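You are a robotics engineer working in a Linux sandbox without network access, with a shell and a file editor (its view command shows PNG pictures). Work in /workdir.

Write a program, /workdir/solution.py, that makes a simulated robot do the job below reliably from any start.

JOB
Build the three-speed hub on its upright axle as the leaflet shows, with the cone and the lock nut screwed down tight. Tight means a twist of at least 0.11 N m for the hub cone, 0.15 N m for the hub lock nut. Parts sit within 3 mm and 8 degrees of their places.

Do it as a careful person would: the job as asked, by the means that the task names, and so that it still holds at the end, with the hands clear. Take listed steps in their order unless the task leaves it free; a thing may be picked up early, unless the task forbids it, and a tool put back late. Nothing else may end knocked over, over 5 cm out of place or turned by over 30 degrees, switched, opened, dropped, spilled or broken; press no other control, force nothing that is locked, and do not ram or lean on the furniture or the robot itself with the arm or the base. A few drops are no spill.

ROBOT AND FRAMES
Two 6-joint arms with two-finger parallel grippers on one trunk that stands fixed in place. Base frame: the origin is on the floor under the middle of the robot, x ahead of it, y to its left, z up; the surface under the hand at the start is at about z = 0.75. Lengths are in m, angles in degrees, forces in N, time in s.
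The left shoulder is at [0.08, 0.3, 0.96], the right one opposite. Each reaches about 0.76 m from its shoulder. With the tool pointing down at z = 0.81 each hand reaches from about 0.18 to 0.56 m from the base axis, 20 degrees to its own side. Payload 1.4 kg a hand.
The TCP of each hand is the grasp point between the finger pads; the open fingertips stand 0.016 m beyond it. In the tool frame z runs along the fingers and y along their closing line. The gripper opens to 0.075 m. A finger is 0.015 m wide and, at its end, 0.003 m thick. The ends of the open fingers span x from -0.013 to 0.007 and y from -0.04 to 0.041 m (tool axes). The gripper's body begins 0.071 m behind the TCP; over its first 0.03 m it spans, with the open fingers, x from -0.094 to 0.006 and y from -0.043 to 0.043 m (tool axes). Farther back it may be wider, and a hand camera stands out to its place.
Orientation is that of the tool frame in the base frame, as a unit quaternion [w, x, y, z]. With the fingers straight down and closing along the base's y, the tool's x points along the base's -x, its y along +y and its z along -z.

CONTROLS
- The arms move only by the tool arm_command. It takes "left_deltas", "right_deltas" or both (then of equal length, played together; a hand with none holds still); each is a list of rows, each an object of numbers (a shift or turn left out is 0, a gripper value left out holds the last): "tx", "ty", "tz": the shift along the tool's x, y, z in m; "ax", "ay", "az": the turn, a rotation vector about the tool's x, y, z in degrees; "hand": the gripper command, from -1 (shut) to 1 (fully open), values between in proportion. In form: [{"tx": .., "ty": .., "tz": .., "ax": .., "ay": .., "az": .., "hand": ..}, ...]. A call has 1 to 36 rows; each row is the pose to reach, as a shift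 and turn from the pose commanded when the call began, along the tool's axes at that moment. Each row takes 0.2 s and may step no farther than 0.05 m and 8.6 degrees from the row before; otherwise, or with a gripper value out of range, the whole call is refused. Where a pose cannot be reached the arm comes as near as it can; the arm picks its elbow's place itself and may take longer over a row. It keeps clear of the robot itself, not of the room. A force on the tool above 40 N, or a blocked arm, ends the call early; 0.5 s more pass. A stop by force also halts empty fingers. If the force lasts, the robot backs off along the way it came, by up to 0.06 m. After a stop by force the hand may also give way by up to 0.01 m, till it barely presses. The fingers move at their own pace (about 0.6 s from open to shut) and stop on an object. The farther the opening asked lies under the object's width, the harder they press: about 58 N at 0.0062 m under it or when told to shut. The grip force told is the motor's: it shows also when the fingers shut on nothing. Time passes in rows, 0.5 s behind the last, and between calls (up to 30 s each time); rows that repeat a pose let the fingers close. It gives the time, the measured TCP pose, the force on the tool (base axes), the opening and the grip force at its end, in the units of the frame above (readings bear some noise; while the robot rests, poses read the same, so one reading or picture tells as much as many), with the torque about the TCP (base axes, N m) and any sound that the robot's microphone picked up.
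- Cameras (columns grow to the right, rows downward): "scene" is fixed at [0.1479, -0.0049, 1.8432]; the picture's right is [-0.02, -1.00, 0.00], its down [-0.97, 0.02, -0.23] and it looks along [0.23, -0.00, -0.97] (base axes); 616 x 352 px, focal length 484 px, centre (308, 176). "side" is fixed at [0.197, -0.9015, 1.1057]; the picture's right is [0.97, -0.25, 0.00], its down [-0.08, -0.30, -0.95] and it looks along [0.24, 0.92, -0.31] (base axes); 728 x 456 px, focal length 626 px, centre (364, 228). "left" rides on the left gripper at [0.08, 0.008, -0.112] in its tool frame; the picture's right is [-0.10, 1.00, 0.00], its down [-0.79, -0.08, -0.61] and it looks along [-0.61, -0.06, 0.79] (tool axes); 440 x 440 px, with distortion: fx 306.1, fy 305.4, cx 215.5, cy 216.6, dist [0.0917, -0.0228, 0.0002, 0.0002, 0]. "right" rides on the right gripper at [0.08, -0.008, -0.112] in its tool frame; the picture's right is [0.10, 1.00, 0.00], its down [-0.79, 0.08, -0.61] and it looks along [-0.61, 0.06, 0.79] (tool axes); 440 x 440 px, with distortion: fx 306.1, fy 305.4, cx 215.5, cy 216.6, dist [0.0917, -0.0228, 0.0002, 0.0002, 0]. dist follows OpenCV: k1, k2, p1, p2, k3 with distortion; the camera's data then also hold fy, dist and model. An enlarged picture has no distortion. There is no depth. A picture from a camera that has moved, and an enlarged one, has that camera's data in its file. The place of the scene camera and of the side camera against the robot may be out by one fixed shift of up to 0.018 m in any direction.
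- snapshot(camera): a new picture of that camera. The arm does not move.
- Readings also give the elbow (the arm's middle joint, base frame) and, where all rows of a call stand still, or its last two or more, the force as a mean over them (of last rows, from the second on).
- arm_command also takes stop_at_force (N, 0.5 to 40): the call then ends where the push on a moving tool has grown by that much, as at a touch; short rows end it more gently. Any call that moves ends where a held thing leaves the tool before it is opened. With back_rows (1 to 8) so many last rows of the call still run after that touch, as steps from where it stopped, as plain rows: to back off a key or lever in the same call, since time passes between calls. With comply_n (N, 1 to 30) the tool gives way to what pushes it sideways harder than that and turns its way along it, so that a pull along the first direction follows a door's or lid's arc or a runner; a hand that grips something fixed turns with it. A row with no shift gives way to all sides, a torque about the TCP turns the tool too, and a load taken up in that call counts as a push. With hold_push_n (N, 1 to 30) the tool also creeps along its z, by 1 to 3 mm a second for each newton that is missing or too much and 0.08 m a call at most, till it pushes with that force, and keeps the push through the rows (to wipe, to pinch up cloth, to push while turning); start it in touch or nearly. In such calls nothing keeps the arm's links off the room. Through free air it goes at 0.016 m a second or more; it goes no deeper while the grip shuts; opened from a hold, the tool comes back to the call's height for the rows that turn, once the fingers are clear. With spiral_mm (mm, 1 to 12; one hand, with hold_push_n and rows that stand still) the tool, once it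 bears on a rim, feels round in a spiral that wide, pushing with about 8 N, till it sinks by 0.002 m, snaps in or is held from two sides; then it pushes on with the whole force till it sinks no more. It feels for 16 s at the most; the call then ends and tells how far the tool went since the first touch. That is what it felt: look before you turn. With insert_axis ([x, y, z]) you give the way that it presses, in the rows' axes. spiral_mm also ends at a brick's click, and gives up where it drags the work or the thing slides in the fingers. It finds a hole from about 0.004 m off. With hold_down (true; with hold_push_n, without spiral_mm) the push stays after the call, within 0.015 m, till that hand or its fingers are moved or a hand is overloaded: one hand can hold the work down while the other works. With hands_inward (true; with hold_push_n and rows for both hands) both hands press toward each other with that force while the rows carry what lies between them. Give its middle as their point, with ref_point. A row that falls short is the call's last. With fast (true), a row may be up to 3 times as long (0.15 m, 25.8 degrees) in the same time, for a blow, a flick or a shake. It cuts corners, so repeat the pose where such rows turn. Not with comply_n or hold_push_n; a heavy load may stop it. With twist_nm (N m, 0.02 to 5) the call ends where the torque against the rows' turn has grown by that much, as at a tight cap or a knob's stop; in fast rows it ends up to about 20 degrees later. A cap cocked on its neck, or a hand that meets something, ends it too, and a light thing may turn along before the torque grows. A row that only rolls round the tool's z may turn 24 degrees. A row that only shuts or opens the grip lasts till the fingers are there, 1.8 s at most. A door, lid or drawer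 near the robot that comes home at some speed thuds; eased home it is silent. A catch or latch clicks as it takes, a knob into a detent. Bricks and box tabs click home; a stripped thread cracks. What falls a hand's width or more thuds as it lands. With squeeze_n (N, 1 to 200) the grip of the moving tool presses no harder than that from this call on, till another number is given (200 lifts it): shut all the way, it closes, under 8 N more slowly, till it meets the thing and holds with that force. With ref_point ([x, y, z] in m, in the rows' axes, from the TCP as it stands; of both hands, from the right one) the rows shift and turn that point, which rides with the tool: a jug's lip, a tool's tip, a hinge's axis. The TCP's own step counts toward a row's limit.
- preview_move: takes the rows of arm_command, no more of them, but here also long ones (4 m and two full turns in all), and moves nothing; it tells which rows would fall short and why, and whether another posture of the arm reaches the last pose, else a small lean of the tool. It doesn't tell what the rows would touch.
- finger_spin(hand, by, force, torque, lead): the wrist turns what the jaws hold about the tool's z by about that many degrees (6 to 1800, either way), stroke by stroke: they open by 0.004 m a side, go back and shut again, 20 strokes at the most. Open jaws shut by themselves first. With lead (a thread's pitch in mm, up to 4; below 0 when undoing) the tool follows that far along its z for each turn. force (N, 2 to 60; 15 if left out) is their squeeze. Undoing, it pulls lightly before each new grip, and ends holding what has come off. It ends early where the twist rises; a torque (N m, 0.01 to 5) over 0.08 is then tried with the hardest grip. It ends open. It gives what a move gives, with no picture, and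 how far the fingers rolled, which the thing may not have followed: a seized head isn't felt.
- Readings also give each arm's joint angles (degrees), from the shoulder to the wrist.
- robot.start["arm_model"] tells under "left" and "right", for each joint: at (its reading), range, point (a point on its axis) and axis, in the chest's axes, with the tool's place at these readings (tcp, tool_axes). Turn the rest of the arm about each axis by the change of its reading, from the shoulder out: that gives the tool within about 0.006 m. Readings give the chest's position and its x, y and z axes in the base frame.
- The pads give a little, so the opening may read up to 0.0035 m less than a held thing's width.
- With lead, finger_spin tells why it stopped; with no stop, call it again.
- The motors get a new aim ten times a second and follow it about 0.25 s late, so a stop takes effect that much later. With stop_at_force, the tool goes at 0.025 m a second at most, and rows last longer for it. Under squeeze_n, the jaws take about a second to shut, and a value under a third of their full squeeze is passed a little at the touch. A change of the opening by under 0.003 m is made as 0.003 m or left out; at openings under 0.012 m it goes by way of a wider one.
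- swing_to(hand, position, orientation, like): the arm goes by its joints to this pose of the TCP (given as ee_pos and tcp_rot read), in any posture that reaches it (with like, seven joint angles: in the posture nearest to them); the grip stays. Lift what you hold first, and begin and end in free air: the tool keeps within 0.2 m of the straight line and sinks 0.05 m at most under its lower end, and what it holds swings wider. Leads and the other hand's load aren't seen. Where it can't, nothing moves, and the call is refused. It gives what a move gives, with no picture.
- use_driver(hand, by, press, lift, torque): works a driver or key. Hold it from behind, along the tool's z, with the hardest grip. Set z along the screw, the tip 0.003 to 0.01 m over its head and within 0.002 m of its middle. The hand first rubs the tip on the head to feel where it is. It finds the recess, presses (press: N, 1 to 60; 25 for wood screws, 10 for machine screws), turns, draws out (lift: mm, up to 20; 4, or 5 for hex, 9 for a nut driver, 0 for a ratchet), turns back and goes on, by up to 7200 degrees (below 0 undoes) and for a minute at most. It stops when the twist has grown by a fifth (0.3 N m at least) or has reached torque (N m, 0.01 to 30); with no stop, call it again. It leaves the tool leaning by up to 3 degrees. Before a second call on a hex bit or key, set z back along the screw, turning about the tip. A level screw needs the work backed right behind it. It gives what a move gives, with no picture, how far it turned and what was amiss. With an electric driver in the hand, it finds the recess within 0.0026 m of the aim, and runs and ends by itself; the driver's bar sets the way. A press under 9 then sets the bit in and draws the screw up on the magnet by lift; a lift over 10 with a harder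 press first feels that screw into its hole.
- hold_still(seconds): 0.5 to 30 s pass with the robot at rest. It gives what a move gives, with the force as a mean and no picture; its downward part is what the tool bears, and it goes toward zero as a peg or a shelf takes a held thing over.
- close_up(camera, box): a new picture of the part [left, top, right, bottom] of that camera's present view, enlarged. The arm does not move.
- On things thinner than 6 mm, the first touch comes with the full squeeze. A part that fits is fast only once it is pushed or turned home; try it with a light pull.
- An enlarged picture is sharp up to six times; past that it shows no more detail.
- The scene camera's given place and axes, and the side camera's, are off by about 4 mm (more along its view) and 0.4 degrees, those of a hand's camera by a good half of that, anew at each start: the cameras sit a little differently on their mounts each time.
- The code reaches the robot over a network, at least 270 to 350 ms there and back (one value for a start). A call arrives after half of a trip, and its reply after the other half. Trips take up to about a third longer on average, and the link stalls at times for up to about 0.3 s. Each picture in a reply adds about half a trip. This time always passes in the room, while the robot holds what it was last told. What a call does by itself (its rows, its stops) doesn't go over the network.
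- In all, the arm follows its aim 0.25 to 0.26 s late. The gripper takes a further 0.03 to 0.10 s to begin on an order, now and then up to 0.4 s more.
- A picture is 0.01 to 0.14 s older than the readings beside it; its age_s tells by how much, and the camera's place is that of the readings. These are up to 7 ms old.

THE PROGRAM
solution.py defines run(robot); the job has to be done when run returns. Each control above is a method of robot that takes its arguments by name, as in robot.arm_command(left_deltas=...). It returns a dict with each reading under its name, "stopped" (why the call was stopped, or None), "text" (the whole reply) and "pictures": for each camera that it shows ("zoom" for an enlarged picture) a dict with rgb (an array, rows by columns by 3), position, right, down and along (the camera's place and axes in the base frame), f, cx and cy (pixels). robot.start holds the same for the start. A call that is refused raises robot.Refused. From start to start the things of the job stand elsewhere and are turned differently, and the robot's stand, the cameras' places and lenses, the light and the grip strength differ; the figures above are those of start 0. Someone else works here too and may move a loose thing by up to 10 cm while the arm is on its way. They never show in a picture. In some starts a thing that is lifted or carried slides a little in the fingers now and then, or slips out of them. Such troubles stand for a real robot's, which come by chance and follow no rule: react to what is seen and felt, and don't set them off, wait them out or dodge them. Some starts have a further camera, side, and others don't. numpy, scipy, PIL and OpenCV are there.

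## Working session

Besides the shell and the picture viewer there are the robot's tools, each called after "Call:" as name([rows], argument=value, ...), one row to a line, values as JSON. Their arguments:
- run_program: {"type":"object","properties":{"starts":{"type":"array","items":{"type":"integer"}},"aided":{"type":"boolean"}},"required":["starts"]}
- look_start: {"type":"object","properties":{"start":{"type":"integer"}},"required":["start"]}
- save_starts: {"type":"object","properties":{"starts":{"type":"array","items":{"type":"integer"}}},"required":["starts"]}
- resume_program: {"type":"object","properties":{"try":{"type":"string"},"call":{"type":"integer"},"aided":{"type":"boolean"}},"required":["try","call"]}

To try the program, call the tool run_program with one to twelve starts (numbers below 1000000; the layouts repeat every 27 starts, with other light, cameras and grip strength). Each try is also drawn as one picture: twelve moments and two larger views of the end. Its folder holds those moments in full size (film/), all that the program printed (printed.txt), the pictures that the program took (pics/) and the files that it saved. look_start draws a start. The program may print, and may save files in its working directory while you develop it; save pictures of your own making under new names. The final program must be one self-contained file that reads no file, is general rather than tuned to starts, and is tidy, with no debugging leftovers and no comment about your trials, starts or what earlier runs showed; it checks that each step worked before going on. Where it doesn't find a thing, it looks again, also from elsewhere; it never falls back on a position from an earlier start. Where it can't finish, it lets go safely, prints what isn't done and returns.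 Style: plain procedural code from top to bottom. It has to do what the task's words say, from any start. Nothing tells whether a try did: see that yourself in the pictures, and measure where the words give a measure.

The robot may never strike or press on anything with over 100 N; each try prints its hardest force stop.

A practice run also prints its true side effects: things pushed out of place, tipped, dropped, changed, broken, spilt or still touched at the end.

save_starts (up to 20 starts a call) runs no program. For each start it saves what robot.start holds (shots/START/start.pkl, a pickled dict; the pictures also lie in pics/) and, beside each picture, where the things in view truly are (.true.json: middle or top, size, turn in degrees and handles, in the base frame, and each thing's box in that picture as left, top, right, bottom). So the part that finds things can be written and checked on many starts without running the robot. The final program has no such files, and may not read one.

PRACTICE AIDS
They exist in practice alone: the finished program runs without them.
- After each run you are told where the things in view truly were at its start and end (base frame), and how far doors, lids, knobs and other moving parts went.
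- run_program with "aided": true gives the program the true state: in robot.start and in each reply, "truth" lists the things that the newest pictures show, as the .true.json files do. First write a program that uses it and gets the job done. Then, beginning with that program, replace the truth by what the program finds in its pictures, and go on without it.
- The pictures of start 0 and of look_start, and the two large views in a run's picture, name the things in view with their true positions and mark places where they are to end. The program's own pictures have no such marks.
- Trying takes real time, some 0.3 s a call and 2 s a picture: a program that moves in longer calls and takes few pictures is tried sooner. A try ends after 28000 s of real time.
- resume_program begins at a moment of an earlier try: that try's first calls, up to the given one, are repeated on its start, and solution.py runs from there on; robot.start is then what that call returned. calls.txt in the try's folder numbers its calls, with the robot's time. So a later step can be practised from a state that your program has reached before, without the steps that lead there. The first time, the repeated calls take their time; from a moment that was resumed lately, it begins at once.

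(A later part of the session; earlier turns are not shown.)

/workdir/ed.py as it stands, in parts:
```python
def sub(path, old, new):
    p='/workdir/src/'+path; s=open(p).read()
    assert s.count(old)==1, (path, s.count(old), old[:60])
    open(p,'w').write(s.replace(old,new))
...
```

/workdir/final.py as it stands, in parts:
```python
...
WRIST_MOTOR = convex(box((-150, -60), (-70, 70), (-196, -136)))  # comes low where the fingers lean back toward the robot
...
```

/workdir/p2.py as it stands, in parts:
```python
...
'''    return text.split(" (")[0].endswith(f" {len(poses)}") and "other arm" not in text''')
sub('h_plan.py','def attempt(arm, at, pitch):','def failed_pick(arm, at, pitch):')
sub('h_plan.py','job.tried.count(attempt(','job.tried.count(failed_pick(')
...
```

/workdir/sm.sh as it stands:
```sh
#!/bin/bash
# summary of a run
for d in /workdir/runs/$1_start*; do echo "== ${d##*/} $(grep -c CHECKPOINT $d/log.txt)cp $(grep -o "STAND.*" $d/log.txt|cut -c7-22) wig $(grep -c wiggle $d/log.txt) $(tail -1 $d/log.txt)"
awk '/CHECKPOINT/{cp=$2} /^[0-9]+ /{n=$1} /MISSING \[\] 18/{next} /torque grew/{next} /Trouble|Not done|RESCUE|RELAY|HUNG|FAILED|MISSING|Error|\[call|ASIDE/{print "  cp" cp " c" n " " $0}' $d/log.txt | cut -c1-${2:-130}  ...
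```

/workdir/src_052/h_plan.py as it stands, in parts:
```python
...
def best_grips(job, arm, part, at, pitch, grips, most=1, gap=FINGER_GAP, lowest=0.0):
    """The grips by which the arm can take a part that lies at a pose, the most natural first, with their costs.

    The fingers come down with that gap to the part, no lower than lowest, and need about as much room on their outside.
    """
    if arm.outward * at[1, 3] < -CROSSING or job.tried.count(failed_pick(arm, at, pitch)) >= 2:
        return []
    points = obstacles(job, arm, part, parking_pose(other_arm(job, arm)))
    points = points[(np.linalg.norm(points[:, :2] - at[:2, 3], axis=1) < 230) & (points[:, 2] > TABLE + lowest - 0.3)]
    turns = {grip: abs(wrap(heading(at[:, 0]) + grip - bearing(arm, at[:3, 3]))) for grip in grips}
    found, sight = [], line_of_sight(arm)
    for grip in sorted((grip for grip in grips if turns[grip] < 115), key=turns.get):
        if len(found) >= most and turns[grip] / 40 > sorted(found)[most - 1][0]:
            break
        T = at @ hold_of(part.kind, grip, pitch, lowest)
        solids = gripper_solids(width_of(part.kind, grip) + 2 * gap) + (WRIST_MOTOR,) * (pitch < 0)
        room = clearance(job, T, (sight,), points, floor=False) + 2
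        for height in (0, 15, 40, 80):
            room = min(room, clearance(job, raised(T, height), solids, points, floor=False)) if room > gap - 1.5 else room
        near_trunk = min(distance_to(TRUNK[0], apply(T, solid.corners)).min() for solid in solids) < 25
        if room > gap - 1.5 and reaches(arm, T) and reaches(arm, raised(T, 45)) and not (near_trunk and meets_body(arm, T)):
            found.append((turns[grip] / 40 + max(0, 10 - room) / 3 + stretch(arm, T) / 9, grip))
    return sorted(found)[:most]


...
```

Call:
run_program(starts=[432,433,434,435,436,437,438,439,440,441,442,450])

```text
start 432: the program ran to its end; ended at 2315 s after 1503 calls; force stops 0; side effects: none; picture: runs/052_start432/film.png
truly, at the start (base frame, m): large hub ball cage middle [0.436, -0.236, 0.753], turned 66.0 degrees; sprocket driver middle [0.301, 0.285, 0.762], turned -131.0 degrees; brass ball ring middle [0.556, 0.297, 0.756], turned 57.0 degrees; red clutch spring middle [0.268, 0.03, 0.754], turned 122.0 degrees; sliding clutch middle [0.412, 0.287, 0.754], turned 44.0 degrees; planet carrier middle [0.233, -0.069, 0.764], turned 62.0 degrees; toothed gear ring middle [0.235, -0.295, 0.771], turned -39.0 degrees; pawl plate middle [0.338, -0.043, 0.759], turned -170.0 degrees; hub shell middle [0.467, -0.361, 0.792], turned -130.0 degrees; small hub ball cage middle [0.38, -0.239, 0.753], turned 103.0 degrees; green axle spacer middle [0.386, -0.397, 0.754], turned 79.0 degrees; planet gear middle [0.461, -0.018, 0.756], turned 50.0 degrees; planet gear middle [0.501, 0.117, 0.756], turned 83.0 degrees; blue pawl middle [0.289, -0.393, 0.755], turned 96.0 degrees; blue pawl middle [0.289, -0.09, 0.755], turned 168.0 degrees; hub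 cone middle [0.538, -0.051, 0.755], turned -96.0 degrees
truly, at the end (base frame, m): large hub ball cage middle [0.395, -0.055, 0.782], turned 44.0 degrees; sprocket driver middle [0.395, -0.055, 0.793], turned 152.0 degrees; brass ball ring middle [0.395, -0.055, 0.795], turned 62.0 degrees; red clutch spring middle [0.395, -0.055, 0.81], turned 164.0 degrees; sliding clutch middle [0.395, -0.055, 0.819], turned -49.0 degrees; planet carrier middle [0.395, -0.055, 0.836], turned -155.0 degrees; toothed gear ring middle [0.396, -0.055, 0.822], turned -122.0 degrees; pawl plate middle [0.395, -0.055, 0.851], turned -34.0 degrees; hub shell middle [0.395, -0.055, 0.835], turned -113.0 degrees; small hub ball cage middle [0.395, -0.055, 0.876], turned 101.0 degrees; green axle spacer middle [0.395, -0.056, 0.895], turned 111.0 degrees; planet gear middle [0.381, -0.053, 0.837], turned -24.0 degrees; planet gear middle [0.401, -0.068, 0.837], turned -134.0 degrees; planet gear middle [0.403, -0.043, 0.837], turned -20.0 degrees; blue pawl middle [0.41, -0.059, 0.855], turned -32.0 degrees; blue pawl middle [0.379, -0.05, 0.855], turned 145.0 degrees

start 433: the program ran to its end; ended at 207 s after 136 calls; force stops 0; side effects: gearhub pawl is still touched; picture: runs/052_start433/film.png
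truly, at the start (base frame, m): large hub ball cage middle [0.229, 0.26, 0.753], turned -20.0 degrees; sprocket driver middle [0.463, 0.133, 0.762], turned 166.0 degrees; brass ball ring middle [0.33, 0.386, 0.756], turned 57.0 degrees; red clutch spring middle [0.591, 0.263, 0.754], turned 163.0 degrees; sliding clutch middle [0.502, -0.035, 0.754], turned -65.0 degrees; planet carrier middle [0.396, 0.297, 0.764], turned 58.0 degrees; toothed gear ring middle [0.294, 0.108, 0.771], turned -141.0 degrees; pawl plate middle [0.519, -0.356, 0.759], turned 11.0 degrees; hub shell middle [0.334, -0.277, 0.792], turned 92.0 degrees; small hub ball cage middle [0.451, -0.165, 0.753], turned -147.0 degrees; green axle spacer middle [0.327, -0.382, 0.754], turned -96.0 degrees; planet gear middle [0.301, -0.204, 0.756], turned 33.0 degrees; planet gear middle [0.507, 0.334, 0.756], turned 39.0 degrees; blue pawl middle [0.515, -0.265, 0.755], turned 7.0 degrees; hub cone middle [0.372, -0.21, 0.755], turned 89.0 degrees; hub lock nut middle [0.528, -0.096, 0.754], turned -87.0 degrees
truly, at the end (base frame, m): large hub ball cage middle [0.229, 0.26, 0.753], turned -20.0 degrees; sprocket driver middle [0.463, 0.133, 0.762], turned 166.0 degrees; brass ball ring middle [0.33, 0.386, 0.756], turned 57.0 degrees; red clutch spring middle [0.591, 0.263, 0.754], turned 163.0 degrees; sliding clutch middle [0.502, -0.035, 0.754], turned -65.0 degrees; planet carrier middle [0.396, 0.297, 0.764], turned 58.0 degrees; toothed gear ring middle [0.294, 0.108, 0.771], turned -141.0 degrees; pawl plate middle [0.519, -0.356, 0.759], turned 11.0 degrees; hub shell middle [0.334, -0.277, 0.792], turned 92.0 degrees; small hub ball cage middle [0.451, -0.165, 0.753], turned -147.0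 degrees; green axle spacer middle [0.327, -0.382, 0.754], turned -96.0 degrees; planet gear middle [0.301, -0.204, 0.756], turned 33.0 degrees; planet gear middle [0.41, -0.072, 0.756], turned 57.0 degrees; blue pawl middle [0.395, 0.01, 0.785], turned 14.0 degrees; hub cone middle [0.372, -0.21, 0.755], turned 89.0 degrees; hub lock nut middle [0.528, -0.096, 0.754], turned -87.0 degrees

start 434: the program ran to its end; ended at 2269 s after 1466 calls; force stops 0; side effects: none; picture: runs/052_start434/film.png
truly, at the start (base frame, m): large hub ball cage middle [0.449, 0.323, 0.753], turned 81.0 degrees; sprocket driver middle [0.466, 0.151, 0.762], turned 60.0 degrees; brass ball ring middle [0.311, 0.34, 0.756], turned -134.0 degrees; red clutch spring middle [0.26, 0.01, 0.754], turned -167.0 degrees; sliding clutch middle [0.495, 0.445, 0.754], turned 40.0 degrees; planet carrier middle [0.201, 0.113, 0.764], turned -23.0 degrees; toothed gear ring middle [0.379, 0.134, 0.771], turned 19.0 degrees; pawl plate middle [0.538, -0.295, 0.759], turned 126.0 degrees; hub shell middle [0.229, -0.261, 0.792], turned 158.0 degrees; small hub ball cage middle [0.276, -0.132, 0.753], turned 40.0 degrees; green axle spacer middle [0.327, 0.045, 0.754], turned 78.0 degrees; planet gear middle [0.346, 0.21, 0.756], turned -87.0 degrees; planet gear middle [0.378, 0.357, 0.756], turned -24.0 degrees; planet gear middle [0.446, 0.368, 0.756], turned -172.0 degrees; blue pawl middle [0.318, -0.267, 0.755], turned 140.0 degrees; blue pawl middle [0.323, -0.1, 0.755], turned -112.0 degrees
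truly, at the end (base frame, m): large hub ball cage middle [0.395, 0.045, 0.782], turned 75.0 degrees; sprocket driver middle [0.395, 0.045, 0.793], turned 69.0 degrees; red clutch spring middle [0.395, 0.045, 0.81], turned 124.0 degrees; sliding clutch middle [0.395, 0.045, 0.819], turned -51.0 degrees; toothed gear ring middle [0.395, 0.045, 0.822], turned 33.0 degrees; pawl plate middle [0.395, 0.045, 0.851], turned -27.0 degrees; hub shell middle [0.395, 0.045, 0.835], turned 144.0 degrees; small hub ball cage middle [0.395, 0.045, 0.876], turned 102.0 degrees; green axle spacer middle [0.395, 0.044, 0.895], turned 120.0 degrees; planet gear middle [0.402, 0.033, 0.837], turned 69.0 degrees; planet gear middle [0.381, 0.045, 0.837], turned -179.0 degrees; blue pawl middle [0.379, 0.047, 0.855], turned 155.0 degrees; blue pawl middle [0.411, 0.043, 0.855], turned -24.0 degrees; hub cone middle [0.395, 0.045, 0.886], turned -58.0 degrees; hub lock nut middle [0.395, 0.045, 0.903], turned -41.0 degrees; hub leaflet middle [0.677, 0.061, 0.883], turned -80.0 degrees

start 435: the program ran to its end; ended at 1126 s after 796 calls; force stops 0; side effects: gearhub pawl is still touched; picture: runs/052_start435/film.png
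truly, at the start (base frame, m): large hub ball cage middle [0.273, 0.064, 0.753], turned -124.0 degrees; sprocket driver middle [0.434, 0.222, 0.762], turned 80.0 degrees; brass ball ring middle [0.243, 0.17, 0.756], turned 8.0 degrees; red clutch spring middle [0.217, -0.157, 0.754], turned -70.0 degrees; sliding clutch middle [0.469, 0.143, 0.754], turned -139.0 degrees; planet carrier middle [0.342, 0.139, 0.764], turned 25.0 degrees; toothed gear ring middle [0.404, -0.136, 0.771], turned 154.0 degrees; pawl plate middle [0.391, -0.458, 0.759], turned -138.0 degrees; hub shell middle [0.579, -0.448, 0.792], turned 82.0 degrees; small hub ball cage middle [0.398, -0.28, 0.753], turned -48.0 degrees; green axle spacer middle [0.431, -0.206, 0.754], turned 147.0 degrees; planet gear middle [0.529, 0.313, 0.756], turned 124.0 degrees; planet gear middle [0.457, -0.003, 0.756], turned 13.0 degrees; planet gear middle [0.309, -0.127, 0.756], turned 168.0 degrees; blue pawl middle [0.464, -0.09, 0.755], turned 19.0 degrees; blue pawl middle [0.524, -0.2, 0.755], turned 0.0 degrees
truly, at the end (base frame, m): large hub ball cage middle [0.395, -0.055, 0.782], turned 177.0 degrees; sprocket driver middle [0.395, -0.055, 0.793], turned 78.0 degrees; brass ball ring middle [0.395, -0.055, 0.795], turned 84.0 degrees; red clutch spring middle [0.395, -0.055, 0.81], turned -5.0 degrees; sliding clutch middle [0.395, -0.055, 0.819], turned 162.0 degrees; planet carrier middle [0.395, -0.055, 0.836], turned -163.0 degrees; toothed gear ring middle [0.396, -0.055, 0.822], turned 130.0 degrees; pawl plate middle [0.396, -0.055, 0.851], turned -43.0 degrees; hub shell middle [0.579, -0.448, 0.792], turned 82.0 degrees; small hub ball cage middle [0.398, -0.28, 0.753], turned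 -48.0 degrees; green axle spacer middle [0.431, -0.206, 0.754], turned 147.0 degrees; planet gear middle [0.381, -0.052, 0.837], turned 33.0 degrees; planet gear middle [0.405, -0.045, 0.837], turned -33.0 degrees; blue pawl middle [0.464, -0.09, 0.755], turned 19.0 degrees; blue pawl middle [0.422, 0.088, 0.774], turned 35.0 degrees; hub cone middle [0.329, 0.05, 0.755], turned -25.0 degrees

start 436: the program ran to its end; ended at 513 s after 340 calls; force stops 0; side effects: gearhub ball ring is still touched; picture: runs/052_start436/film.png
truly, at the start (base frame, m): large hub ball cage middle [0.521, -0.019, 0.753], turned -146.0 degrees; sprocket driver middle [0.281, 0.369, 0.762], turned 65.0 degrees; brass ball ring middle [0.4, 0.411, 0.756], turned -141.0 degrees; red clutch spring middle [0.483, 0.205, 0.754], turned -54.0 degrees; sliding clutch middle [0.53, 0.081, 0.754], turned 172.0 degrees; planet carrier middle [0.514, 0.31, 0.764], turned 1.0 degrees; toothed gear ring middle [0.45, -0.027, 0.771], turned -49.0 degrees; pawl plate middle [0.562, 0.217, 0.759], turned 24.0 degrees; hub shell middle [0.371, -0.248, 0.792], turned -91.0 degrees; small hub ball cage middle [0.384, 0.039, 0.753], turned 85.0 degrees; green axle spacer middle [0.305, 0.021, 0.754], turned -109.0 degrees; planet gear middle [0.391, -0.098, 0.756], turned -163.0 degrees; planet gear middle [0.269, 0.303, 0.756], turned 144.0 degrees; blue pawl middle [0.365, 0.172, 0.755], turned -48.0 degrees; blue pawl middle [0.341, 0.206, 0.755], turned -46.0 degrees; hub cone middle [0.34, -0.09, 0.755], turned -76.0 degrees
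truly, at the end (base frame, m): large hub ball cage middle [0.445, 0.095, 0.782], turned 162.0 degrees; sprocket driver middle [0.445, 0.095, 0.793], turned -15.0 degrees; brass ball ring middle [0.442, 0.097, 0.931], turned -173.0 degrees; red clutch spring middle [0.483, 0.205, 0.754], turned -54.0 degrees; sliding clutch middle [0.53, 0.081, 0.754], turned 172.0 degrees; planet carrier middle [0.514, 0.31, 0.764], turned 1.0 degrees; toothed gear ring middle [0.45, -0.027, 0.771], turned -49.0 degrees; pawl plate middle [0.562, 0.217, 0.759], turned 24.0 degrees; hub shell middle [0.371, -0.248, 0.792], turned -91.0 degrees; small hub ball cage middle [0.384, 0.039, 0.753], turned 85.0 degrees; green axle spacer middle [0.305, 0.021, 0.754], turned -109.0 degrees; planet gear middle [0.294, 0.25, 0.756], turned -77.0 degrees; planet gear middle [0.391, -0.098, 0.756], turned -163.0 degrees; planet gear middle [0.269, 0.303, 0.756], turned 144.0 degrees; blue pawl middle [0.365, 0.172, 0.755], turned -48.0 degrees; blue pawl middle [0.341, 0.206, 0.755], turned -46.0 degrees

start 437: the program ran to its end; ended at 1644 s after 1109 calls; force stops 0; side effects: none; picture: runs/052_start437/film.png
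truly, at the start (base frame, m): large hub ball cage middle [0.405, 0.231, 0.753], turned -96.0 degrees; sprocket driver middle [0.502, 0.363, 0.762], turned 25.0 degrees; brass ball ring middle [0.482, 0.191, 0.756], turned 41.0 degrees; red clutch spring middle [0.592, 0.257, 0.754], turned 117.0 degrees; sliding clutch middle [0.575, 0.034, 0.754], turned -119.0 degrees; planet carrier middle [0.523, -0.051, 0.764], turned -104.0 degrees; toothed gear ring middle [0.324, -0.133, 0.771], turned 124.0 degrees; pawl plate middle [0.345, 0.074, 0.759], turned -72.0 degrees; hub shell middle [0.52, -0.176, 0.792], turned 174.0 degrees; small hub ball cage middle [0.363, -0.059, 0.753], turned 41.0 degrees; green axle spacer middle [0.596, -0.04, 0.754], turned 46.0 degrees; planet gear middle [0.623, 0.068, 0.756], turned -171.0 degrees; planet gear middle [0.661, 0.023, 0.756], turned 0.0 degrees; planet gear middle [0.57, 0.144, 0.756], turned 85.0 degrees; blue pawl middle [0.41, 0.144, 0.755], turned -39.0 degrees; hub cone middle [0.398, -0.184, 0.755], turned 18.0 degrees
truly, at the end (base frame, m): large hub ball cage middle [0.495, 0.095, 0.782], turned -94.0 degrees; sprocket driver middle [0.495, 0.095, 0.793], turned -1.0 degrees; brass ball ring middle [0.495, 0.095, 0.795], turned 36.0 degrees; red clutch spring middle [0.495, 0.095, 0.81], turned 96.0 degrees; sliding clutch middle [0.495, 0.095, 0.819], turned 179.0 degrees; planet carrier middle [0.495, 0.095, 0.836], turned -36.0 degrees; toothed gear ring middle [0.495, 0.095, 0.822], turned 168.0 degrees; pawl plate middle [0.495, 0.095, 0.851], turned -155.0 degrees; hub shell middle [0.427, -0.302, 0.792], turned 118.0 degrees; small hub ball cage middle [0.363, -0.059, 0.753], turned 41.0 degrees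; green axle spacer middle [0.596, -0.04, 0.754], turned 46.0 degrees; planet gear middle [0.5, 0.082, 0.837], turned -9.0 degrees; planet gear middle [0.503, 0.107, 0.837], turned -82.0 degrees; planet gear middle [0.48, 0.096, 0.837], turned 61.0 degrees; blue pawl middle [0.506, 0.106, 0.855], turned 26.0 degrees; hub cone middle [0.398, -0.184, 0.755], turned 18.0 degrees

start 438: the program ran to its end; ended at 500 s after 331 calls; force stops 0; side effects: gearhub ball ring is still touched; picture: runs/052_start438/film.png
truly, at the start (base frame, m): large hub ball cage middle [0.432, 0.305, 0.753], turned -77.0 degrees; brass ball ring middle [0.366, 0.253, 0.756], turned 87.0 degrees; red clutch spring middle [0.284, 0.392, 0.754], turned 100.0 degrees; sliding clutch middle [0.286, 0.185, 0.754], turned 147.0 degrees; planet carrier middle [0.32, 0.108, 0.764], turned 111.0 degrees; toothed gear ring middle [0.411, -0.172, 0.771], turned -1.0 degrees; pawl plate middle [0.402, -0.332, 0.759], turned 14.0 degrees; hub shell middle [0.519, -0.002, 0.792], turned -135.0 degrees; small hub ball cage middle [0.348, -0.259, 0.753], turned 180.0 degrees; green axle spacer middle [0.567, -0.221, 0.754], turned -161.0 degrees; planet gear middle [0.403, -0.067, 0.756], turned -25.0 degrees; planet gear middle [0.443, 0.14, 0.756], turned 110.0 degrees; blue pawl middle [0.408, -0.117, 0.755], turned -121.0 degrees; blue pawl middle [0.486, -0.425, 0.755], turned 84.0 degrees; hub cone middle [0.512, -0.229, 0.755], turned -158.0 degrees; hub lock nut middle [0.337, -0.076, 0.754], turned -77.0 degrees
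truly, at the end (base frame, m): large hub ball cage middle [0.445, -0.005, 0.782], turned -91.0 degrees; sprocket driver middle [0.445, -0.005, 0.793], turned 40.0 degrees; brass ball ring middle [0.445, -0.005, 0.934], turned 81.0 degrees; red clutch spring middle [0.284, 0.392, 0.754], turned 100.0 degrees; sliding clutch middle [0.286, 0.185, 0.754], turned 147.0 degrees; planet carrier middle [0.32, 0.108, 0.764], turned 111.0 degrees; toothed gear ring middle [0.411, -0.172, 0.771], turned -1.0 degrees; pawl plate middle [0.402, -0.332, 0.759], turned 14.0 degrees; hub shell middle [0.519, -0.002, 0.792], turned -135.0 degrees; small hub ball cage middle [0.348, -0.259, 0.753], turned 180.0 degrees; green axle spacer middle [0.567, -0.221, 0.754], turned -161.0 degrees; planet gear middle [0.403, -0.067, 0.756], turned -25.0 degrees; planet gear middle [0.553, 0.388, 0.756], turned -40.0 degrees; planet gear middle [0.443, 0.14, 0.756], turned 110.0 degrees; blue pawl middle [0.408, -0.117, 0.755], turned -121.0 degrees; blue pawl middle [0.486, -0.425, 0.755], turned 84.0 degrees

start 439: the program ran to its end; ended at 2399 s after 1444 calls; force stops 0; side effects: none; picture: runs/052_start439/film.png
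truly, at the start (base frame, m): large hub ball cage middle [0.317, 0.298, 0.753], turned -156.0 degrees; sprocket driver middle [0.458, 0.384, 0.762], turned -66.0 degrees; brass ball ring middle [0.567, 0.473, 0.756], turned -64.0 degrees; red clutch spring middle [0.322, -0.029, 0.754], turned 101.0 degrees; sliding clutch middle [0.264, 0.24, 0.754], turned 172.0 degrees; planet carrier middle [0.58, -0.114, 0.764], turned -118.0 degrees; toothed gear ring middle [0.296, 0.158, 0.771], turned 171.0 degrees; pawl plate middle [0.454, -0.21, 0.759], turned -100.0 degrees; hub shell middle [0.544, -0.288, 0.792], turned -13.0 degrees; small hub ball cage middle [0.48, -0.143, 0.753], turned -62.0 degrees; green axle spacer middle [0.359, -0.072, 0.754], turned 95.0 degrees; planet gear middle [0.378, 0.172, 0.756], turned 145.0 degrees; planet gear middle [0.495, 0.281, 0.756], turned 62.0 degrees; hub leaflet middle [0.681, 0.159, 0.883], turned -89.0 degrees; stabiliser nut middle [0.045, -0.47, 0.754], turned 180.0 degrees
truly, at the end (base frame, m): large hub ball cage middle [0.445, 0.095, 0.782], turned -116.0 degrees; sprocket driver middle [0.445, 0.095, 0.793], turned -85.0 degrees; brass ball ring middle [0.445, 0.095, 0.795], turned -93.0 degrees; red clutch spring middle [0.445, 0.095, 0.81], turned 127.0 degrees; sliding clutch middle [0.445, 0.095, 0.819], turned -126.0 degrees; planet carrier middle [0.445, 0.095, 0.836], turned -101.0 degrees; toothed gear ring middle [0.445, 0.096, 0.822], turned -142.0 degrees; pawl plate middle [0.446, 0.096, 0.851], turned 19.0 degrees; hub shell middle [0.445, 0.095, 0.835], turned 12.0 degrees; small hub ball cage middle [0.445, 0.095, 0.876], turned -56.0 degrees; green axle spacer middle [0.445, 0.094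, 0.895], turned 135.0 degrees; planet gear middle [0.436, 0.084, 0.837], turned 113.0 degrees; planet gear middle [0.459, 0.093, 0.837], turned -166.0 degrees; blue pawl middle [0.458, 0.105, 0.855], turned 21.0 degrees; blue pawl middle [0.433, 0.086, 0.855], turned -161.0 degrees; hub cone middle [0.445, 0.095, 0.886], turned 46.0 degrees

start 440: the program ran to its end; ended at 2254 s after 1410 calls; force stops 0; side effects: none; picture: runs/052_start440/film.png
truly, at the start (base frame, m): large hub ball cage middle [0.398, 0.29, 0.753], turned 15.0 degrees; sprocket driver middle [0.295, 0.244, 0.762], turned 154.0 degrees; brass ball ring middle [0.269, 0.117, 0.756], turned 135.0 degrees; red clutch spring middle [0.514, 0.246, 0.754], turned 58.0 degrees; sliding clutch middle [0.385, -0.106, 0.754], turned -173.0 degrees; planet carrier middle [0.419, 0.024, 0.764], turned -100.0 degrees; toothed gear ring middle [0.292, -0.303, 0.771], turned 115.0 degrees; pawl plate middle [0.448, -0.423, 0.759], turned 180.0 degrees; hub shell middle [0.282, -0.455, 0.792], turned 66.0 degrees; small hub ball cage middle [0.406, -0.478, 0.753], turned -14.0 degrees; green axle spacer middle [0.574, -0.02, 0.754], turned -73.0 degrees; planet gear middle [0.579, 0.075, 0.756], turned 115.0 degrees; planet gear middle [0.542, 0.045, 0.756], turned -105.0 degrees; planet gear middle [0.486, 0.135, 0.756], turned 86.0 degrees; blue pawl middle [0.493, -0.27, 0.755], turned -2.0 degrees; hub cone middle [0.389, -0.243, 0.755], turned 53.0 degrees
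truly, at the end (base frame, m): large hub ball cage middle [0.445, -0.055, 0.782], turned -8.0 degrees; sprocket driver middle [0.445, -0.055, 0.793], turned 75.0 degrees; brass ball ring middle [0.444, -0.055, 0.795], turned 78.0 degrees; red clutch spring middle [0.445, -0.055, 0.81], turned 46.0 degrees; sliding clutch middle [0.445, -0.055, 0.819], turned 156.0 degrees; planet carrier middle [0.445, -0.055, 0.836], turned -152.0 degrees; toothed gear ring middle [0.445, -0.055, 0.822], turned -172.0 degrees; pawl plate middle [0.445, -0.055, 0.851], turned -31.0 degrees; hub shell middle [0.445, -0.055, 0.835], turned 109.0 degrees; small hub ball cage middle [0.445, -0.055, 0.876], turned 29.0 degrees; green axle spacer middle [0.445, -0.055, 0.895], turned -114.0 degrees; planet gear middle [0.451, -0.068, 0.837], turned -110.0 degrees; planet gear middle [0.43, -0.054, 0.837], turned -92.0 degrees; planet gear middle [0.453, -0.042, 0.837], turned -13.0 degrees; blue pawl middle [0.46, -0.058, 0.855], turned -28.0 degrees; blue pawl middle [0.429, -0.052, 0.855], turned 150.0 degrees

start 441: the program ran to its end; ended at 2333 s after 1459 calls; force stops 0; side effects: none; picture: runs/052_start441/film.png
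truly, at the start (base frame, m): large hub ball cage middle [0.533, 0.025, 0.753], turned 101.0 degrees; sprocket driver middle [0.51, 0.401, 0.762], turned -131.0 degrees; brass ball ring middle [0.383, 0.272, 0.756], turned -62.0 degrees; sliding clutch middle [0.485, 0.09, 0.754], turned -29.0 degrees; planet carrier middle [0.306, 0.14, 0.764], turned -91.0 degrees; toothed gear ring middle [0.32, -0.048, 0.771], turned 115.0 degrees; pawl plate middle [0.511, -0.134, 0.759], turned -27.0 degrees; hub shell middle [0.576, -0.421, 0.792], turned 62.0 degrees; small hub ball cage middle [0.344, -0.263, 0.753], turned 4.0 degrees; green axle spacer middle [0.366, -0.331, 0.754], turned -35.0 degrees; planet gear middle [0.414, 0.098, 0.756], turned -60.0 degrees; planet gear middle [0.603, 0.222, 0.756], turned 173.0 degrees; planet gear middle [0.541, 0.204, 0.756], turned 42.0 degrees; blue pawl middle [0.423, -0.271, 0.755], turned -125.0 degrees; hub cone middle [0.376, -0.142, 0.755], turned -69.0 degrees; hub lock nut middle [0.323, -0.115, 0.754], turned 69.0 degrees
truly, at the end (base frame, m): sprocket driver middle [0.445, -0.005, 0.793], turned -163.0 degrees; brass ball ring middle [0.445, -0.005, 0.795], turned -72.0 degrees; red clutch spring middle [0.445, -0.005, 0.81], turned 28.0 degrees; sliding clutch middle [0.445, -0.005, 0.819], turned -86.0 degrees; planet carrier middle [0.445, -0.005, 0.836], turned -49.0 degrees; toothed gear ring middle [0.445, -0.005, 0.822], turned 151.0 degrees; pawl plate middle [0.444, -0.005, 0.851], turned -169.0 degrees; hub shell middle [0.445, -0.005, 0.835], turned 94.0 degrees; small hub ball cage middle [0.445, -0.005, 0.876], turned -21.0 degrees; green axle spacer middle [0.446, -0.005, 0.895], turned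 -8.0 degrees; planet gear middle [0.431, -0.001, 0.837], turned -48.0 degrees; planet gear middle [0.455, 0.005, 0.837], turned 47.0 degrees; planet gear middle [0.448, -0.019, 0.837], turned 157.0 degrees; blue pawl middle [0.458, 0.003, 0.855], turned 12.0 degrees; blue pawl middle [0.43, -0.012, 0.855], turned -169.0 degrees; hub cone middle [0.445, -0.005, 0.886], turned -81.0 degrees

start 442: the program ran to its end; ended at 2281 s after 1474 calls; force stops 0; side effects: none; picture: runs/052_start442/film.png
truly, at the start (base frame, m): large hub ball cage middle [0.371, -0.053, 0.753], turned -68.0 degrees; sprocket driver middle [0.428, 0.392, 0.762], turned -82.0 degrees; brass ball ring middle [0.414, 0.264, 0.756], turned 134.0 degrees; red clutch spring middle [0.387, 0.127, 0.754], turned 57.0 degrees; sliding clutch middle [0.335, 0.336, 0.754], turned 147.0 degrees; planet carrier middle [0.265, 0.177, 0.764], turned -46.0 degrees; toothed gear ring middle [0.3, -0.011, 0.771], turned -78.0 degrees; pawl plate middle [0.546, -0.047, 0.759], turned -135.0 degrees; hub shell middle [0.371, -0.374, 0.792], turned 172.0 degrees; small hub ball cage middle [0.44, 0.061, 0.753], turned 2.0 degrees; green axle spacer middle [0.393, -0.16, 0.754], turned 78.0 degrees; planet gear middle [0.536, 0.057, 0.756], turned 104.0 degrees; planet gear middle [0.446, 0.102, 0.756], turned 29.0 degrees; planet gear middle [0.245, 0.059, 0.756], turned 138.0 degrees; blue pawl middle [0.276, -0.19, 0.755], turned -5.0 degrees; blue pawl middle [0.365, -0.221, 0.755], turned 89.0 degrees
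truly, at the end (base frame, m): large hub ball cage middle [0.445, -0.005, 0.782], turned -84.0 degrees; sprocket driver middle [0.445, -0.005, 0.793], turned -116.0 degrees; brass ball ring middle [0.445, -0.006, 0.795], turned 132.0 degrees; red clutch spring middle [0.445, -0.005, 0.81], turned 75.0 degrees; sliding clutch middle [0.445, -0.005, 0.819], turned 111.0 degrees; planet carrier middle [0.445, -0.005, 0.836], turned 8.0 degrees; toothed gear ring middle [0.445, -0.006, 0.822], turned -32.0 degrees; pawl plate middle [0.445, -0.005, 0.851], turned 8.0 degrees; hub shell middle [0.445, -0.005, 0.835], turned -144.0 degrees; small hub ball cage middle [0.445, -0.005, 0.876], turned 72.0 degrees; green axle spacer middle [0.446, -0.005, 0.895], turned 77.0 degrees; planet gear middle [0.458, -0.01, 0.837], turned -77.0 degrees; planet gear middle [0.443, 0.009, 0.837], turned -28.0 degrees; planet gear middle [0.434, -0.013, 0.837], turned 82.0 degrees; blue pawl middle [0.431, -0.012, 0.855], turned -170.0 degrees; blue pawl middle [0.46, 0.003, 0.855], turned 11.0 degrees

start 450: the program ran to its end; ended at 198 s after 125 calls; force stops 0; side effects: gearhub nut is still touched; picture: runs/052_start450/film.png
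truly, at the start (base frame, m): large hub ball cage middle [0.608, 0.103, 0.753], turned 44.0 degrees; sprocket driver middle [0.575, 0.323, 0.762], turned -20.0 degrees; brass ball ring middle [0.463, 0.412, 0.756], turned -146.0 degrees; red clutch spring middle [0.344, 0.193, 0.754], turned -179.0 degrees; sliding clutch middle [0.494, 0.241, 0.754], turned 46.0 degrees; planet carrier middle [0.685, 0.387, 0.764], turned 128.0 degrees; toothed gear ring middle [0.409, 0.137, 0.771], turned 145.0 degrees; pawl plate middle [0.387, 0.275, 0.759], turned -159.0 degrees; hub shell middle [0.433, -0.222, 0.792], turned 77.0 degrees; small hub ball cage middle [0.525, -0.029, 0.753], turned 9.0 degrees; green axle spacer middle [0.599, -0.21, 0.754], turned 161.0 degrees; planet gear middle [0.618, 0.253, 0.756], turned -144.0 degrees; planet gear middle [0.448, 0.077, 0.756], turned 84.0 degrees; blue pawl middle [0.563, -0.051, 0.755], turned -60.0 degrees; blue pawl middle [0.435, -0.06, 0.755], turned -65.0 degrees; hub cone middle [0.526, 0.167, 0.755], turned -84.0 degrees
truly, at the end (base frame, m): large hub ball cage middle [0.608, 0.103, 0.753], turned 44.0 degrees; sprocket driver middle [0.575, 0.323, 0.762], turned -20.0 degrees; brass ball ring middle [0.463, 0.412, 0.756], turned -146.0 degrees; red clutch spring middle [0.344, 0.193, 0.754], turned -179.0 degrees; sliding clutch middle [0.494, 0.241, 0.754], turned 46.0 degrees; planet carrier middle [0.685, 0.387, 0.764], turned 128.0 degrees; toothed gear ring middle [0.409, 0.137, 0.771], turned 145.0 degrees; pawl plate middle [0.387, 0.275, 0.759], turned -159.0 degrees; hub shell middle [0.433, -0.222, 0.792], turned 77.0 degrees; small hub ball cage middle [0.525, -0.029, 0.753], turned 9.0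 degrees; green axle spacer middle [0.599, -0.21, 0.754], turned 161.0 degrees; planet gear middle [0.618, 0.253, 0.756], turned -144.0 degrees; planet gear middle [0.448, 0.077, 0.756], turned 84.0 degrees; planet gear middle [0.38, 0.492, 0.756], turned 134.0 degrees; blue pawl middle [0.563, -0.051, 0.755], turned -60.0 degrees; blue pawl middle [0.435, -0.06, 0.755], turned -65.0 degrees
```

```bash
cd /workdir; ./sm.sh 052 150 10; for s in 433 435 436 437 438 450; do echo "--- $s"; grep -A14 "Error" runs/052_start$s/log.txt | cut -c1-160 | head -20; done
```

```text
== 052_start432 19cp [393.62 -51.39] wig 0 calls 1503 wall 2496 in calls 2156 cpu 205
  cp5 c440    [call 442 arm_command] stopped=stopped in row 4 (left hand): the held thing left the tool; the commanded pose is now the measured one ['
  cp5 c440 Trouble: the planet carrier slipped out of the fingers.
  cp5 c472    [call 473 arm_command] stopped=None ["right hand out of reach, approached as far as the arm can: row 4 (row 4: the arm would meet the ro
  cp5 c472 Trouble: the fingers met something on their way to the planet carrier.
  cp6 c547 Trouble: the planet gear is not where it lay.
  cp9 c778    [call 779 arm_command] stopped=stopped in row 18 (right hand): the held thing left the tool; the commanded pose is now the measured one 
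  cp9 c778 Trouble: the gear ring slipped out of the fingers.
  cp12 c966 966 1318 RELAY blue pawl right 20 180 4.0 [383.68 92.29] inf
== 052_start433 1cp [437.53 -7.49] wig 0 calls 136 wall 311 in calls 136 cpu 45
  cp0 c110 110 168 RESCUE blue pawl right 0 0 4.0 5.4
  cp0 c136 136 207 Error Traceback (most recent call last):
  cp0 c136 TypeError: can't multiply sequence by non-int of type 'numpy.bool'
  cp0 c136 Trouble: can't multiply sequence by non-int of type 'numpy.bool'.
  cp0 c136 TypeError: can't multiply sequence by non-int of type 'numpy.bool'
== 052_start434 19cp [392.85 52.66] wig 1 calls 1466 wall 2342 in calls 1994 cpu 200
  cp5 c409 409 568 RELAY planet carrier right 40 70 4.0 [420. -147.34] 6.22
  cp5 c409 Trouble: the right arm has no clear way.
     x1
  cp5 c420 420 579 RELAY planet carrier right -20 270 4.0 [400. -167.34] inf
  cp12 c849 849 1209 RELAY blue pawl right 10 180 4.0 [404.5 -124.74] inf
== 052_start435 12cp [388.43 -59.69] wig 3 calls 796 wall 1274 in calls 992 cpu 138
  cp3 c291 291 389 RELAY red spring right -10 30 4.0 [400. 60.31] inf
  cp11 c750 750 1052 RELAY blue pawl right 20 270 4.0 [423.68 76.64] inf
  cp11 c796 Trouble: the left arm has no clear way.
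  cp11 c796 796 1126 Error Traceback (most recent call last):
  cp11 c796 TypeError: can't multiply sequence by non-int of type 'numpy.bool'
  cp11 c796 Trouble: can't multiply sequence by non-int of type 'numpy.bool'.
  cp11 c796 TypeError: can't multiply sequence by non-int of type 'numpy.bool'
== 052_start436 3cp [441.38 89.94] wig 1 calls 340 wall 622 in calls 427 cpu 69
  cp2 c339 Trouble: the brass ball ring does not sit right in the fingers.
  cp2 c340 340 512 Error Traceback (most recent call last):
  cp2 c340 TypeError: can't multiply sequence by non-int of type 'numpy.bool'
  cp2 c340 Trouble: can't multiply sequence by non-int of type 'numpy.bool'.
  cp2 c340 TypeError: can't multiply sequence by non-int of type 'numpy.bool'
== 052_start437 14cp [488.58 96.22] wig 3 calls 1109 wall 1778 in calls 1424 cpu 202
  cp c113 113 165 MISSING [] 19 STAND [488.58 96.22]
  cp6 c459 Trouble: the planet gear is not where it lay.
  cp12 c835 835 1232 RELAY blue pawl left 25 270 4.0 [354.98 37.57] inf
  cp13 c957    [call 959 arm_command] stopped=stopped in row 4 (right hand): the held thing left the tool; the commanded pose is now the measured one 
  cp13 c957 Trouble: the hub shell slipped out of the fingers.
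  cp13 c1060 Trouble: no hub shell is to be seen.
     x12
  cp13 c1107 Not done: hub shell, small ball cage, hub cone, green spacer, lock nut.
== 052_start438 3cp [449.15 -11.88] wig 4 calls 331 wall 626 in calls 423 cpu 71
  cp2 c330 Trouble: the brass ball ring does not sit right in the fingers.
  cp2 c331 331 500 Error Traceback (most recent call last):
  cp2 c331 TypeError: can't multiply sequence by non-int of type 'numpy.bool'
  cp2 c331 Trouble: can't multiply sequence by non-int of type 'numpy.bool'.
  cp2 c331 TypeError: can't multiply sequence by non-int of type 'numpy.bool'
== 052_start439 19cp [440.86 89.49] wig 4 calls 1444 wall 2559 in calls 2228 cpu 194
  cp5 c393 Trouble: the planet carrier is not where it lay.
  cp9 c681    [call 682 arm_command] stopped=stopped in row 4 (left hand): the held thing left the tool; the commanded pose is now the measured one ['
  cp9 c681 Trouble: the gear ring slipped out of the fingers.
== 052_start440 19cp [446.7 -53.53] wig 2 calls 1410 wall 2307 in calls 1988 cpu 181
  cp11 c746 746 1096 RELAY blue pawl left 20 270 4.0 [314.98 5.13] inf
  cp12 c837 837 1229 RELAY blue pawl right 20 270 4.0 [325.02 5.13] inf
== 052_start441 19cp [441.85 -18.69] wig 3 calls 1459 wall 2473 in calls 2143 cpu 192
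  cp9 c682    [call 683 arm_command] stopped=stopped in row 4 (right hand): the held thing left the tool; the commanded pose is now the measured one [
  cp9 c682 Trouble: the gear ring slipped out of the fingers.
== 052_start442 19cp [441.4 -6.41] wig 12 calls 1474 wall 2562 in calls 2213 cpu 206
  cp12 c898 898 1278 RELAY blue pawl right 20 0 4.0 [316.32 -2.73] inf
== 052_start450 1cp [488.57 108.72] wig 0 calls 125 wall 310 in calls 126 cpu 51
  cp0 c111 111 161 RESCUE lock nut left 10 240 4.0 5.4
  cp0 c111 Trouble: the left arm has no clear way.
  cp0 c114 114 174 RESCUE lock nut left 10 240 4.0 5.4
  cp0 c114 Trouble: the left arm has no clear way.
  cp0 c115 115 178 RESCUE lock nut left -10 0 2.5 5.4
  cp0 c125 125 198 Error Traceback (most recent call last):
  cp0 c125 TypeError: can't multiply sequence by non-int of type 'numpy.bool'
  cp0 c125 Trouble: can't multiply sequence by non-int of type 'numpy.bool'.
  cp0 c125 TypeError: can't multiply sequence by non-int of type 'numpy.bool'
--- 433
136 207 Error Traceback (most recent call last):
 File "solution.py", line 2491, in run
 while steps and build(job, steps[0]):
 ~~~~~^^^^^^^^^^^^^^^
 File "solution.py", line 2445, in build
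 fetch(job, kind)
 ~~~~~^^^^^^^^^^^
 File "solution.py", line 2279, in fetch
 if rescue(job):
 ~~~~~~^^^^^
 File "solution.py", line 2263, in rescue
 set_aside(job, pick.arm)
 ~~~~~~~~~^^^^^^^^^^^^^^^
 File "solution.py", line 2372, in set_aside
 if best_grips(job, arm, part, at, pitch_of(hold), [round(yaw_of(hold)) % 360]):
--
TypeError: can't multiply sequence by non-int of type 'numpy.bool'

Trouble: can't multiply sequence by non-int of type 'numpy.bool'.
Traceback (most recent call last):
--- 435
796 1126 Error Traceback (most recent call last):
 File "solution.py", line 2491, in run
 while steps and build(job, steps[0]):
 ~~~~~^^^^^^^^^^^^^^^
 File "solution.py", line 2439, in build
 free_hands(job)
 ~~~~~~~~~~^^^^^
 File "solution.py", line 2407, in free_hands
 free_hand(job, arm)
 ~~~~~~~~~^^^^^^^^^^
 File "solution.py", line 2392, in free_hand
 set_aside(job, arm)
 ~~~~~~~~~^^^^^^^^^^
 File "solution.py", line 2372, in set_aside
 if best_grips(job, arm, part, at, pitch_of(hold), [round(yaw_of(hold)) % 360]):
--
TypeError: can't multiply sequence by non-int of type 'numpy.bool'

Trouble: can't multiply sequence by non-int of type 'numpy.bool'.
Traceback (most recent call last):
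--- 436
340 512 Error Traceback (most recent call last):
 File "solution.py", line 2491, in run
 while steps and build(job, steps[0]):
 ~~~~~^^^^^^^^^^^^^^^
 File "solution.py", line 2439, in build
 free_hands(job)
 ~~~~~~~~~~^^^^^
 File "solution.py", line 2407, in free_hands
 free_hand(job, arm)
 ~~~~~~~~~^^^^^^^^^^
 File "solution.py", line 2392, in free_hand
 set_aside(job, arm)
 ~~~~~~~~~^^^^^^^^^^
 File "solution.py", line 2372, in set_aside
 if best_grips(job, arm, part, at, pitch_of(hold), [round(yaw_of(hold)) % 360]):
--
TypeError: can't multiply sequence by non-int of type 'numpy.bool'

Trouble: can't multiply sequence by non-int of type 'numpy.bool'.
Traceback (most recent call last):
--- 437
--- 438
331 500 Error Traceback (most recent call last):
 File "solution.py", line 2491, in run
 while steps and build(job, steps[0]):
 ~~~~~^^^^^^^^^^^^^^^
 File "solution.py", line 2439, in build
 free_hands(job)
 ~~~~~~~~~~^^^^^
 File "solution.py", line 2407, in free_hands
 free_hand(job, arm)
 ~~~~~~~~~^^^^^^^^^^
 File "solution.py", line 2392, in free_hand
 set_aside(job, arm)
 ~~~~~~~~~^^^^^^^^^^
 File "solution.py", line 2372, in set_aside
 if best_grips(job, arm, part, at, pitch_of(hold), [round(yaw_of(hold)) % 360]):
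--
TypeError: can't multiply sequence by non-int of type 'numpy.bool'

Trouble: can't multiply sequence by non-int of type 'numpy.bool'.
Traceback (most recent call last):
--- 450
125 198 Error Traceback (most recent call last):
 File "solution.py", line 2491, in run
 while steps and build(job, steps[0]):
 ~~~~~^^^^^^^^^^^^^^^
 File "solution.py", line 2445, in build
 fetch(job, kind)
 ~~~~~^^^^^^^^^^^
 File "solution.py", line 2279, in fetch
 if rescue(job):
 ~~~~~~^^^^^
 File "solution.py", line 2263, in rescue
 set_aside(job, pick.arm)
 ~~~~~~~~~^^^^^^^^^^^^^^^
 File "solution.py", line 2372, in set_aside
 if best_grips(job, arm, part, at, pitch_of(hold), [round(yaw_of(hold)) % 360]):
--
TypeError: can't multiply sequence by non-int of type 'numpy.bool'

Trouble: can't multiply sequence by non-int of type 'numpy.bool'.
Traceback (most recent call last):
```

```bash
cd /workdir && python3 - <<'EOF'
from ed import *
sub('h_plan.py',"+ (WRIST_MOTOR,) * (pitch < 0)","+ ((WRIST_MOTOR,) if pitch < -5 else ())")
EOF
cat sh.sh; awk '$1>=935 && $1<=1062 || /Trouble|\[call/' runs/052_start437/log.txt | tail -n +2 | cut -c1-170 | head -90; ls runs/052_start437 | grep -E "n09[5-9]|n10" | head -80 | tr '\n' ' '
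```

```text
show () 
{ 
    awk -v a=$2 -v b=$3 '/^[0-9]+ /{n=$1} n>=a&&n<=b' runs/$1/log.txt | grep -v " steer " | cut -c1-${4:-170}
}
938 1390 anchor right stand 0.84 [0.58 -0.47 -0.8 -0.08 0.11 -0.11]
939 1390 hub pawl plate [0. -0.37 91.85 0.69 -154.12] [0.05 -0.53 0.] [0.64 0.81]
940 1390 hub blue pawl [-13.88 -7.15 99.56 0.03 -57.71] [-0.3 -0.37 0.07] [0.8 0.77]
941 1390 hub blue pawl [-13.79 -7.2 99.41 0.63 -57.83] [0.03 -0.04 -0.27] [0.81 0.72]
941 1390 WAY hub shell right 50 20 4.0 32.76 4.47
944 1398 look right hub shell 0.74 [2.26 -0.09 -0.81 0.03 -0.38 -0.]
946 1401 steer [3. -0.7 -11.] [0.5 -1.6 2.2] [-0.4 1.2 2. 0.2 -0. 0.3]
949 1404 steer [-1.3 1. -1.6] [-0.5 1.3 0.2] [-0.1 0.4 0.1] [-0.1 0.4 0.1 0.2 0. 0.2]
950 1404 look right hub shell 0.73 [-0.65 1.78 0.03 -0.06 -0.29 0.]
952 1407 steer [-0.7 2.1 0.1] [-0.6 0.7 -0.1] [-0.1 -0.6 0.3] [-0.1 -0.6 0.3 -0. 0.2 -0.1]
953 1407 look right hub shell 0.71 [-0.03 0.08 0.17 -0.05 -0.26 -0.]
954 1410 width 37.4 59.0
957 1413 hand right hub shell 0.75 [3.67 1.94 0.13 1.24 -2.89 -0.]
957 1413 adrift right False [-14.08 -4.68 -20.59 -1.11 4.1 -0.01]
   [call 959 arm_command] stopped=stopped in row 4 (right hand): the held thing left the tool; the commanded pose is now the measured one ['stopped in row 4 (right hand):
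Trouble: the hub shell slipped out of the fingers.
959 1417 adrift right True [0. 0. 0. 0. 0. 0.]
966 1428 scan right [341. -226. 998.] 24 [230. -390. 895. 575.] [array([808., 144., 750.])] 2246
968 1431 scan right [409. -299. 999.] 12 [230. -390. 895. 575.] [array([808., 144., 750.])] 206
970 1433 scan right [350. -301. 998.] 24 [230. -390. 895. 575.] [array([808., 144., 750.])] 118
972 1436 scan right [293. -301. 998.] 24 [230. -390. 895. 575.] [array([808., 144., 750.])] 118
973 1436 identify hub shell 0.31 | lock nut 0.16 |
978 1445 scan left [291. 299. 1000.] 0 [230. -390. 895. 575.] [array([808., 144., 750.])] 18277
982 1450 scan right [284. -240. 999.] 12 [230. -390. 895. 575.] [array([808., 144., 750.])] 10222
983 1450 identify hub shell 0.32 | lock nut 0.15 |
987 1458 scan left [471. 299. 1001.] 12 [230. -390. 895. 575.] [array([808., 144., 750.])] 4825
991 1464 scan right [470. -299. 1002.] 13 [230. -390. 895. 575.] [array([808., 144., 750.])] 2798
993 1469 scan right [211. -215. 999.] 0 [230. -390. 895. 575.] [array([808., 144., 750.])] 1136
994 1469 identify lock nut 0.09 | sliding clutch 0.09 |
995 1469 identify planet gear 0.03 | hub cone 0.03 |
996 1469 identify blue pawl 0.24 | lock nut 0.11 |
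1000 1479 scan left [226. 344. 1001.] 12 [230. -390. 895. 575.] [array([808., 144., 750.])] 549
1001 1479 identify 
1005 1487 scan right [226. -256. 1000.] 0 [230. -390. 895. 575.] [array([808., 144., 750.])] 311
1006 1487 identify lock nut 0.06 | hub cone 0.04 |
1008 1492 scan right [514. -180. 1000.] 24 [230. -390. 895. 575.] [array([808., 144., 750.])] 277
1010 1496 scan right [211. -215. 1002.] 0 [230. -390. 895. 575.] [array([808., 144., 750.])] 260
1011 1496 identify hub shell 0.31 | lock nut 0.19 |
1012 1496 identify lock nut 0.14 | pawl plate 0.08 |
1013 1496 identify large ball cage 0.05 | small ball cage 0.05 |
1014 1496 identify lock nut 0.21 | hub cone 0.14 |
1016 1504 scan right [225. -255. 1001.] 0 [230. -390. 895. 575.] [array([808., 144., 750.])] 254
1017 1504 identify hub cone 0.11 | sprocket driver 0.06 |
1018 1504 identify lock nut 0.06 | hub cone 0.04 |
1019 1504 identify blue pawl 0.39 | lock nut 0.18 |
1021 1511 scan right [279. -241. 1001.] 0 [230. -390. 895. 575.] [array([808., 144., 750.])] 18277
1022 1511 identify hub shell 0.33 | planet carrier 0.13 |
1026 1518 scan left [290. 301. 1000.] 0 [230. -390. 895. 575.] [array([808., 144., 750.])] 12009
1030 1524 scan right [455. -196. 1001.] 24 [230. -390. 895. 575.] [array([808., 144., 750.])] 5492
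1034 1531 scan left [470. 300. 1002.] 12 [230. -390. 895. 575.] [array([808., 144., 750.])] 2740
1038 1537 scan right [290. -300. 998.] 24 [230. -390. 895. 575.] [array([808., 144., 750.])] 1184
1039 1537 identify hub shell 0.31 | lock nut 0.20 |
1043 1544 scan left [225. 344. 1002.] 12 [230. -390. 895. 575.] [array([808., 144., 750.])] 716
1044 1544 identify 
1048 1552 scan right [227. -256. 1002.] 0 [230. -390. 895. 575.] [array([808., 144., 750.])] 476
1049 1552 identify lock nut 0.13 | hub cone 0.13 |
1050 1552 identify lock nut 0.06 | sliding clutch 0.05 |
1052 1557 scan right [210. -216. 1001.] 0 [230. -390. 895. 575.] [array([808., 144., 750.])] 384
1053 1557 identify lock nut 0.14 | hub cone 0.06 |
1054 1557 identify planet gear 0.04 | sliding clutch 0.03 |
1055 1557 identify lock nut 0.13 | sliding clutch 0.10 |
1057 1563 scan right [281. -241. 1001.] 12 [230. -390. 895. 575.] [array([808., 144., 750.])] 366
1059 1566 scan right [226. -256. 1001.] 0 [230. -390. 895. 575.] [array([808., 144., 750.])] 359
1060 1566 identify lock nut 0.06 | sliding clutch 0.04 |
Trouble: no hub shell is to be seen.
Trouble: no hub shell is to be seen.
Trouble: no hub shell is to be seen.
Trouble: no hub shell is to be seen.
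Trouble: no hub shell is to be seen.
Trouble: no hub shell is to be seen.
Trouble: no hub shell is to be seen.
Trouble: no hub shell is to be seen.
Trouble: no hub shell is to be seen.
Trouble: no hub shell is to be seen.
Trouble: no hub shell is to be seen.
Trouble: no hub shell is to be seen.
Trouble: no hub shell is to be seen.
n0950_look.jpg n0953_look.jpg n0957_hand.jpg n0966_scan.jpg n0966_scan.pkl n0968_scan.jpg n0968_scan.pkl n0970_scan.jpg n0970_scan.pkl n0972_scan.jpg n0972_scan.pkl n0973_identify287.jpg n0978_scan.jpg n0978_scan.pkl n0982_scan.jpg n0982_scan.pkl n0983_identify292.jpg n0987_scan.jpg n0987_scan.pkl n0991_scan.jpg n0991_scan.pkl n0993_scan.jpg n0993_scan.pkl n0994_identify299.jpg n0995_identify300.jpg n0996_identify301.jpg n1000_scan.jpg n1000_scan.pkl n1001_identify304.jpg n1005_scan.jpg n1005_scan.pkl n1006_identify307.jpg n1008_scan.jpg n1008_scan.pkl n1010_scan.jpg n1010_scan.pkl n1011_identify312.jpg n1012_identify313.jpg n1013_identify314.jpg n1014_identify315.jpg n1016_scan.jpg n1016_scan.pkl n1017_identify318.jpg n1018_identify319.jpg n1019_identify320.jpg n1021_scan.jpg n1021_scan.pkl n1022_identify323.jpg n1026_scan.jpg n1026_scan.pkl n1030_scan.jpg n1030_scan.pkl n1034_scan.jpg n1034_scan.pkl n1038_scan.jpg n1038_scan.pkl n1039_identify332.jpg n1043_scan.jpg n1043_scan.pkl n1044_identify335.jpg n1048_scan.jpg n1048_scan.pkl n1049_identify338.jpg n1050_identify339.jpg n1052_scan.jpg n1052_scan.pkl n1053_identify342.jpg n1054_identify343.jpg n1055_identify344.jpg n1057_scan.jpg n1057_scan.pkl n1059_scan.jpg n1059_scan.pkl n1060_identify349.jpg n1064_scan.jpg n1064_scan.pkl n1068_scan.jpg n1068_scan.pkl n1069_identify354.jpg n1071_scan.jpg 
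```

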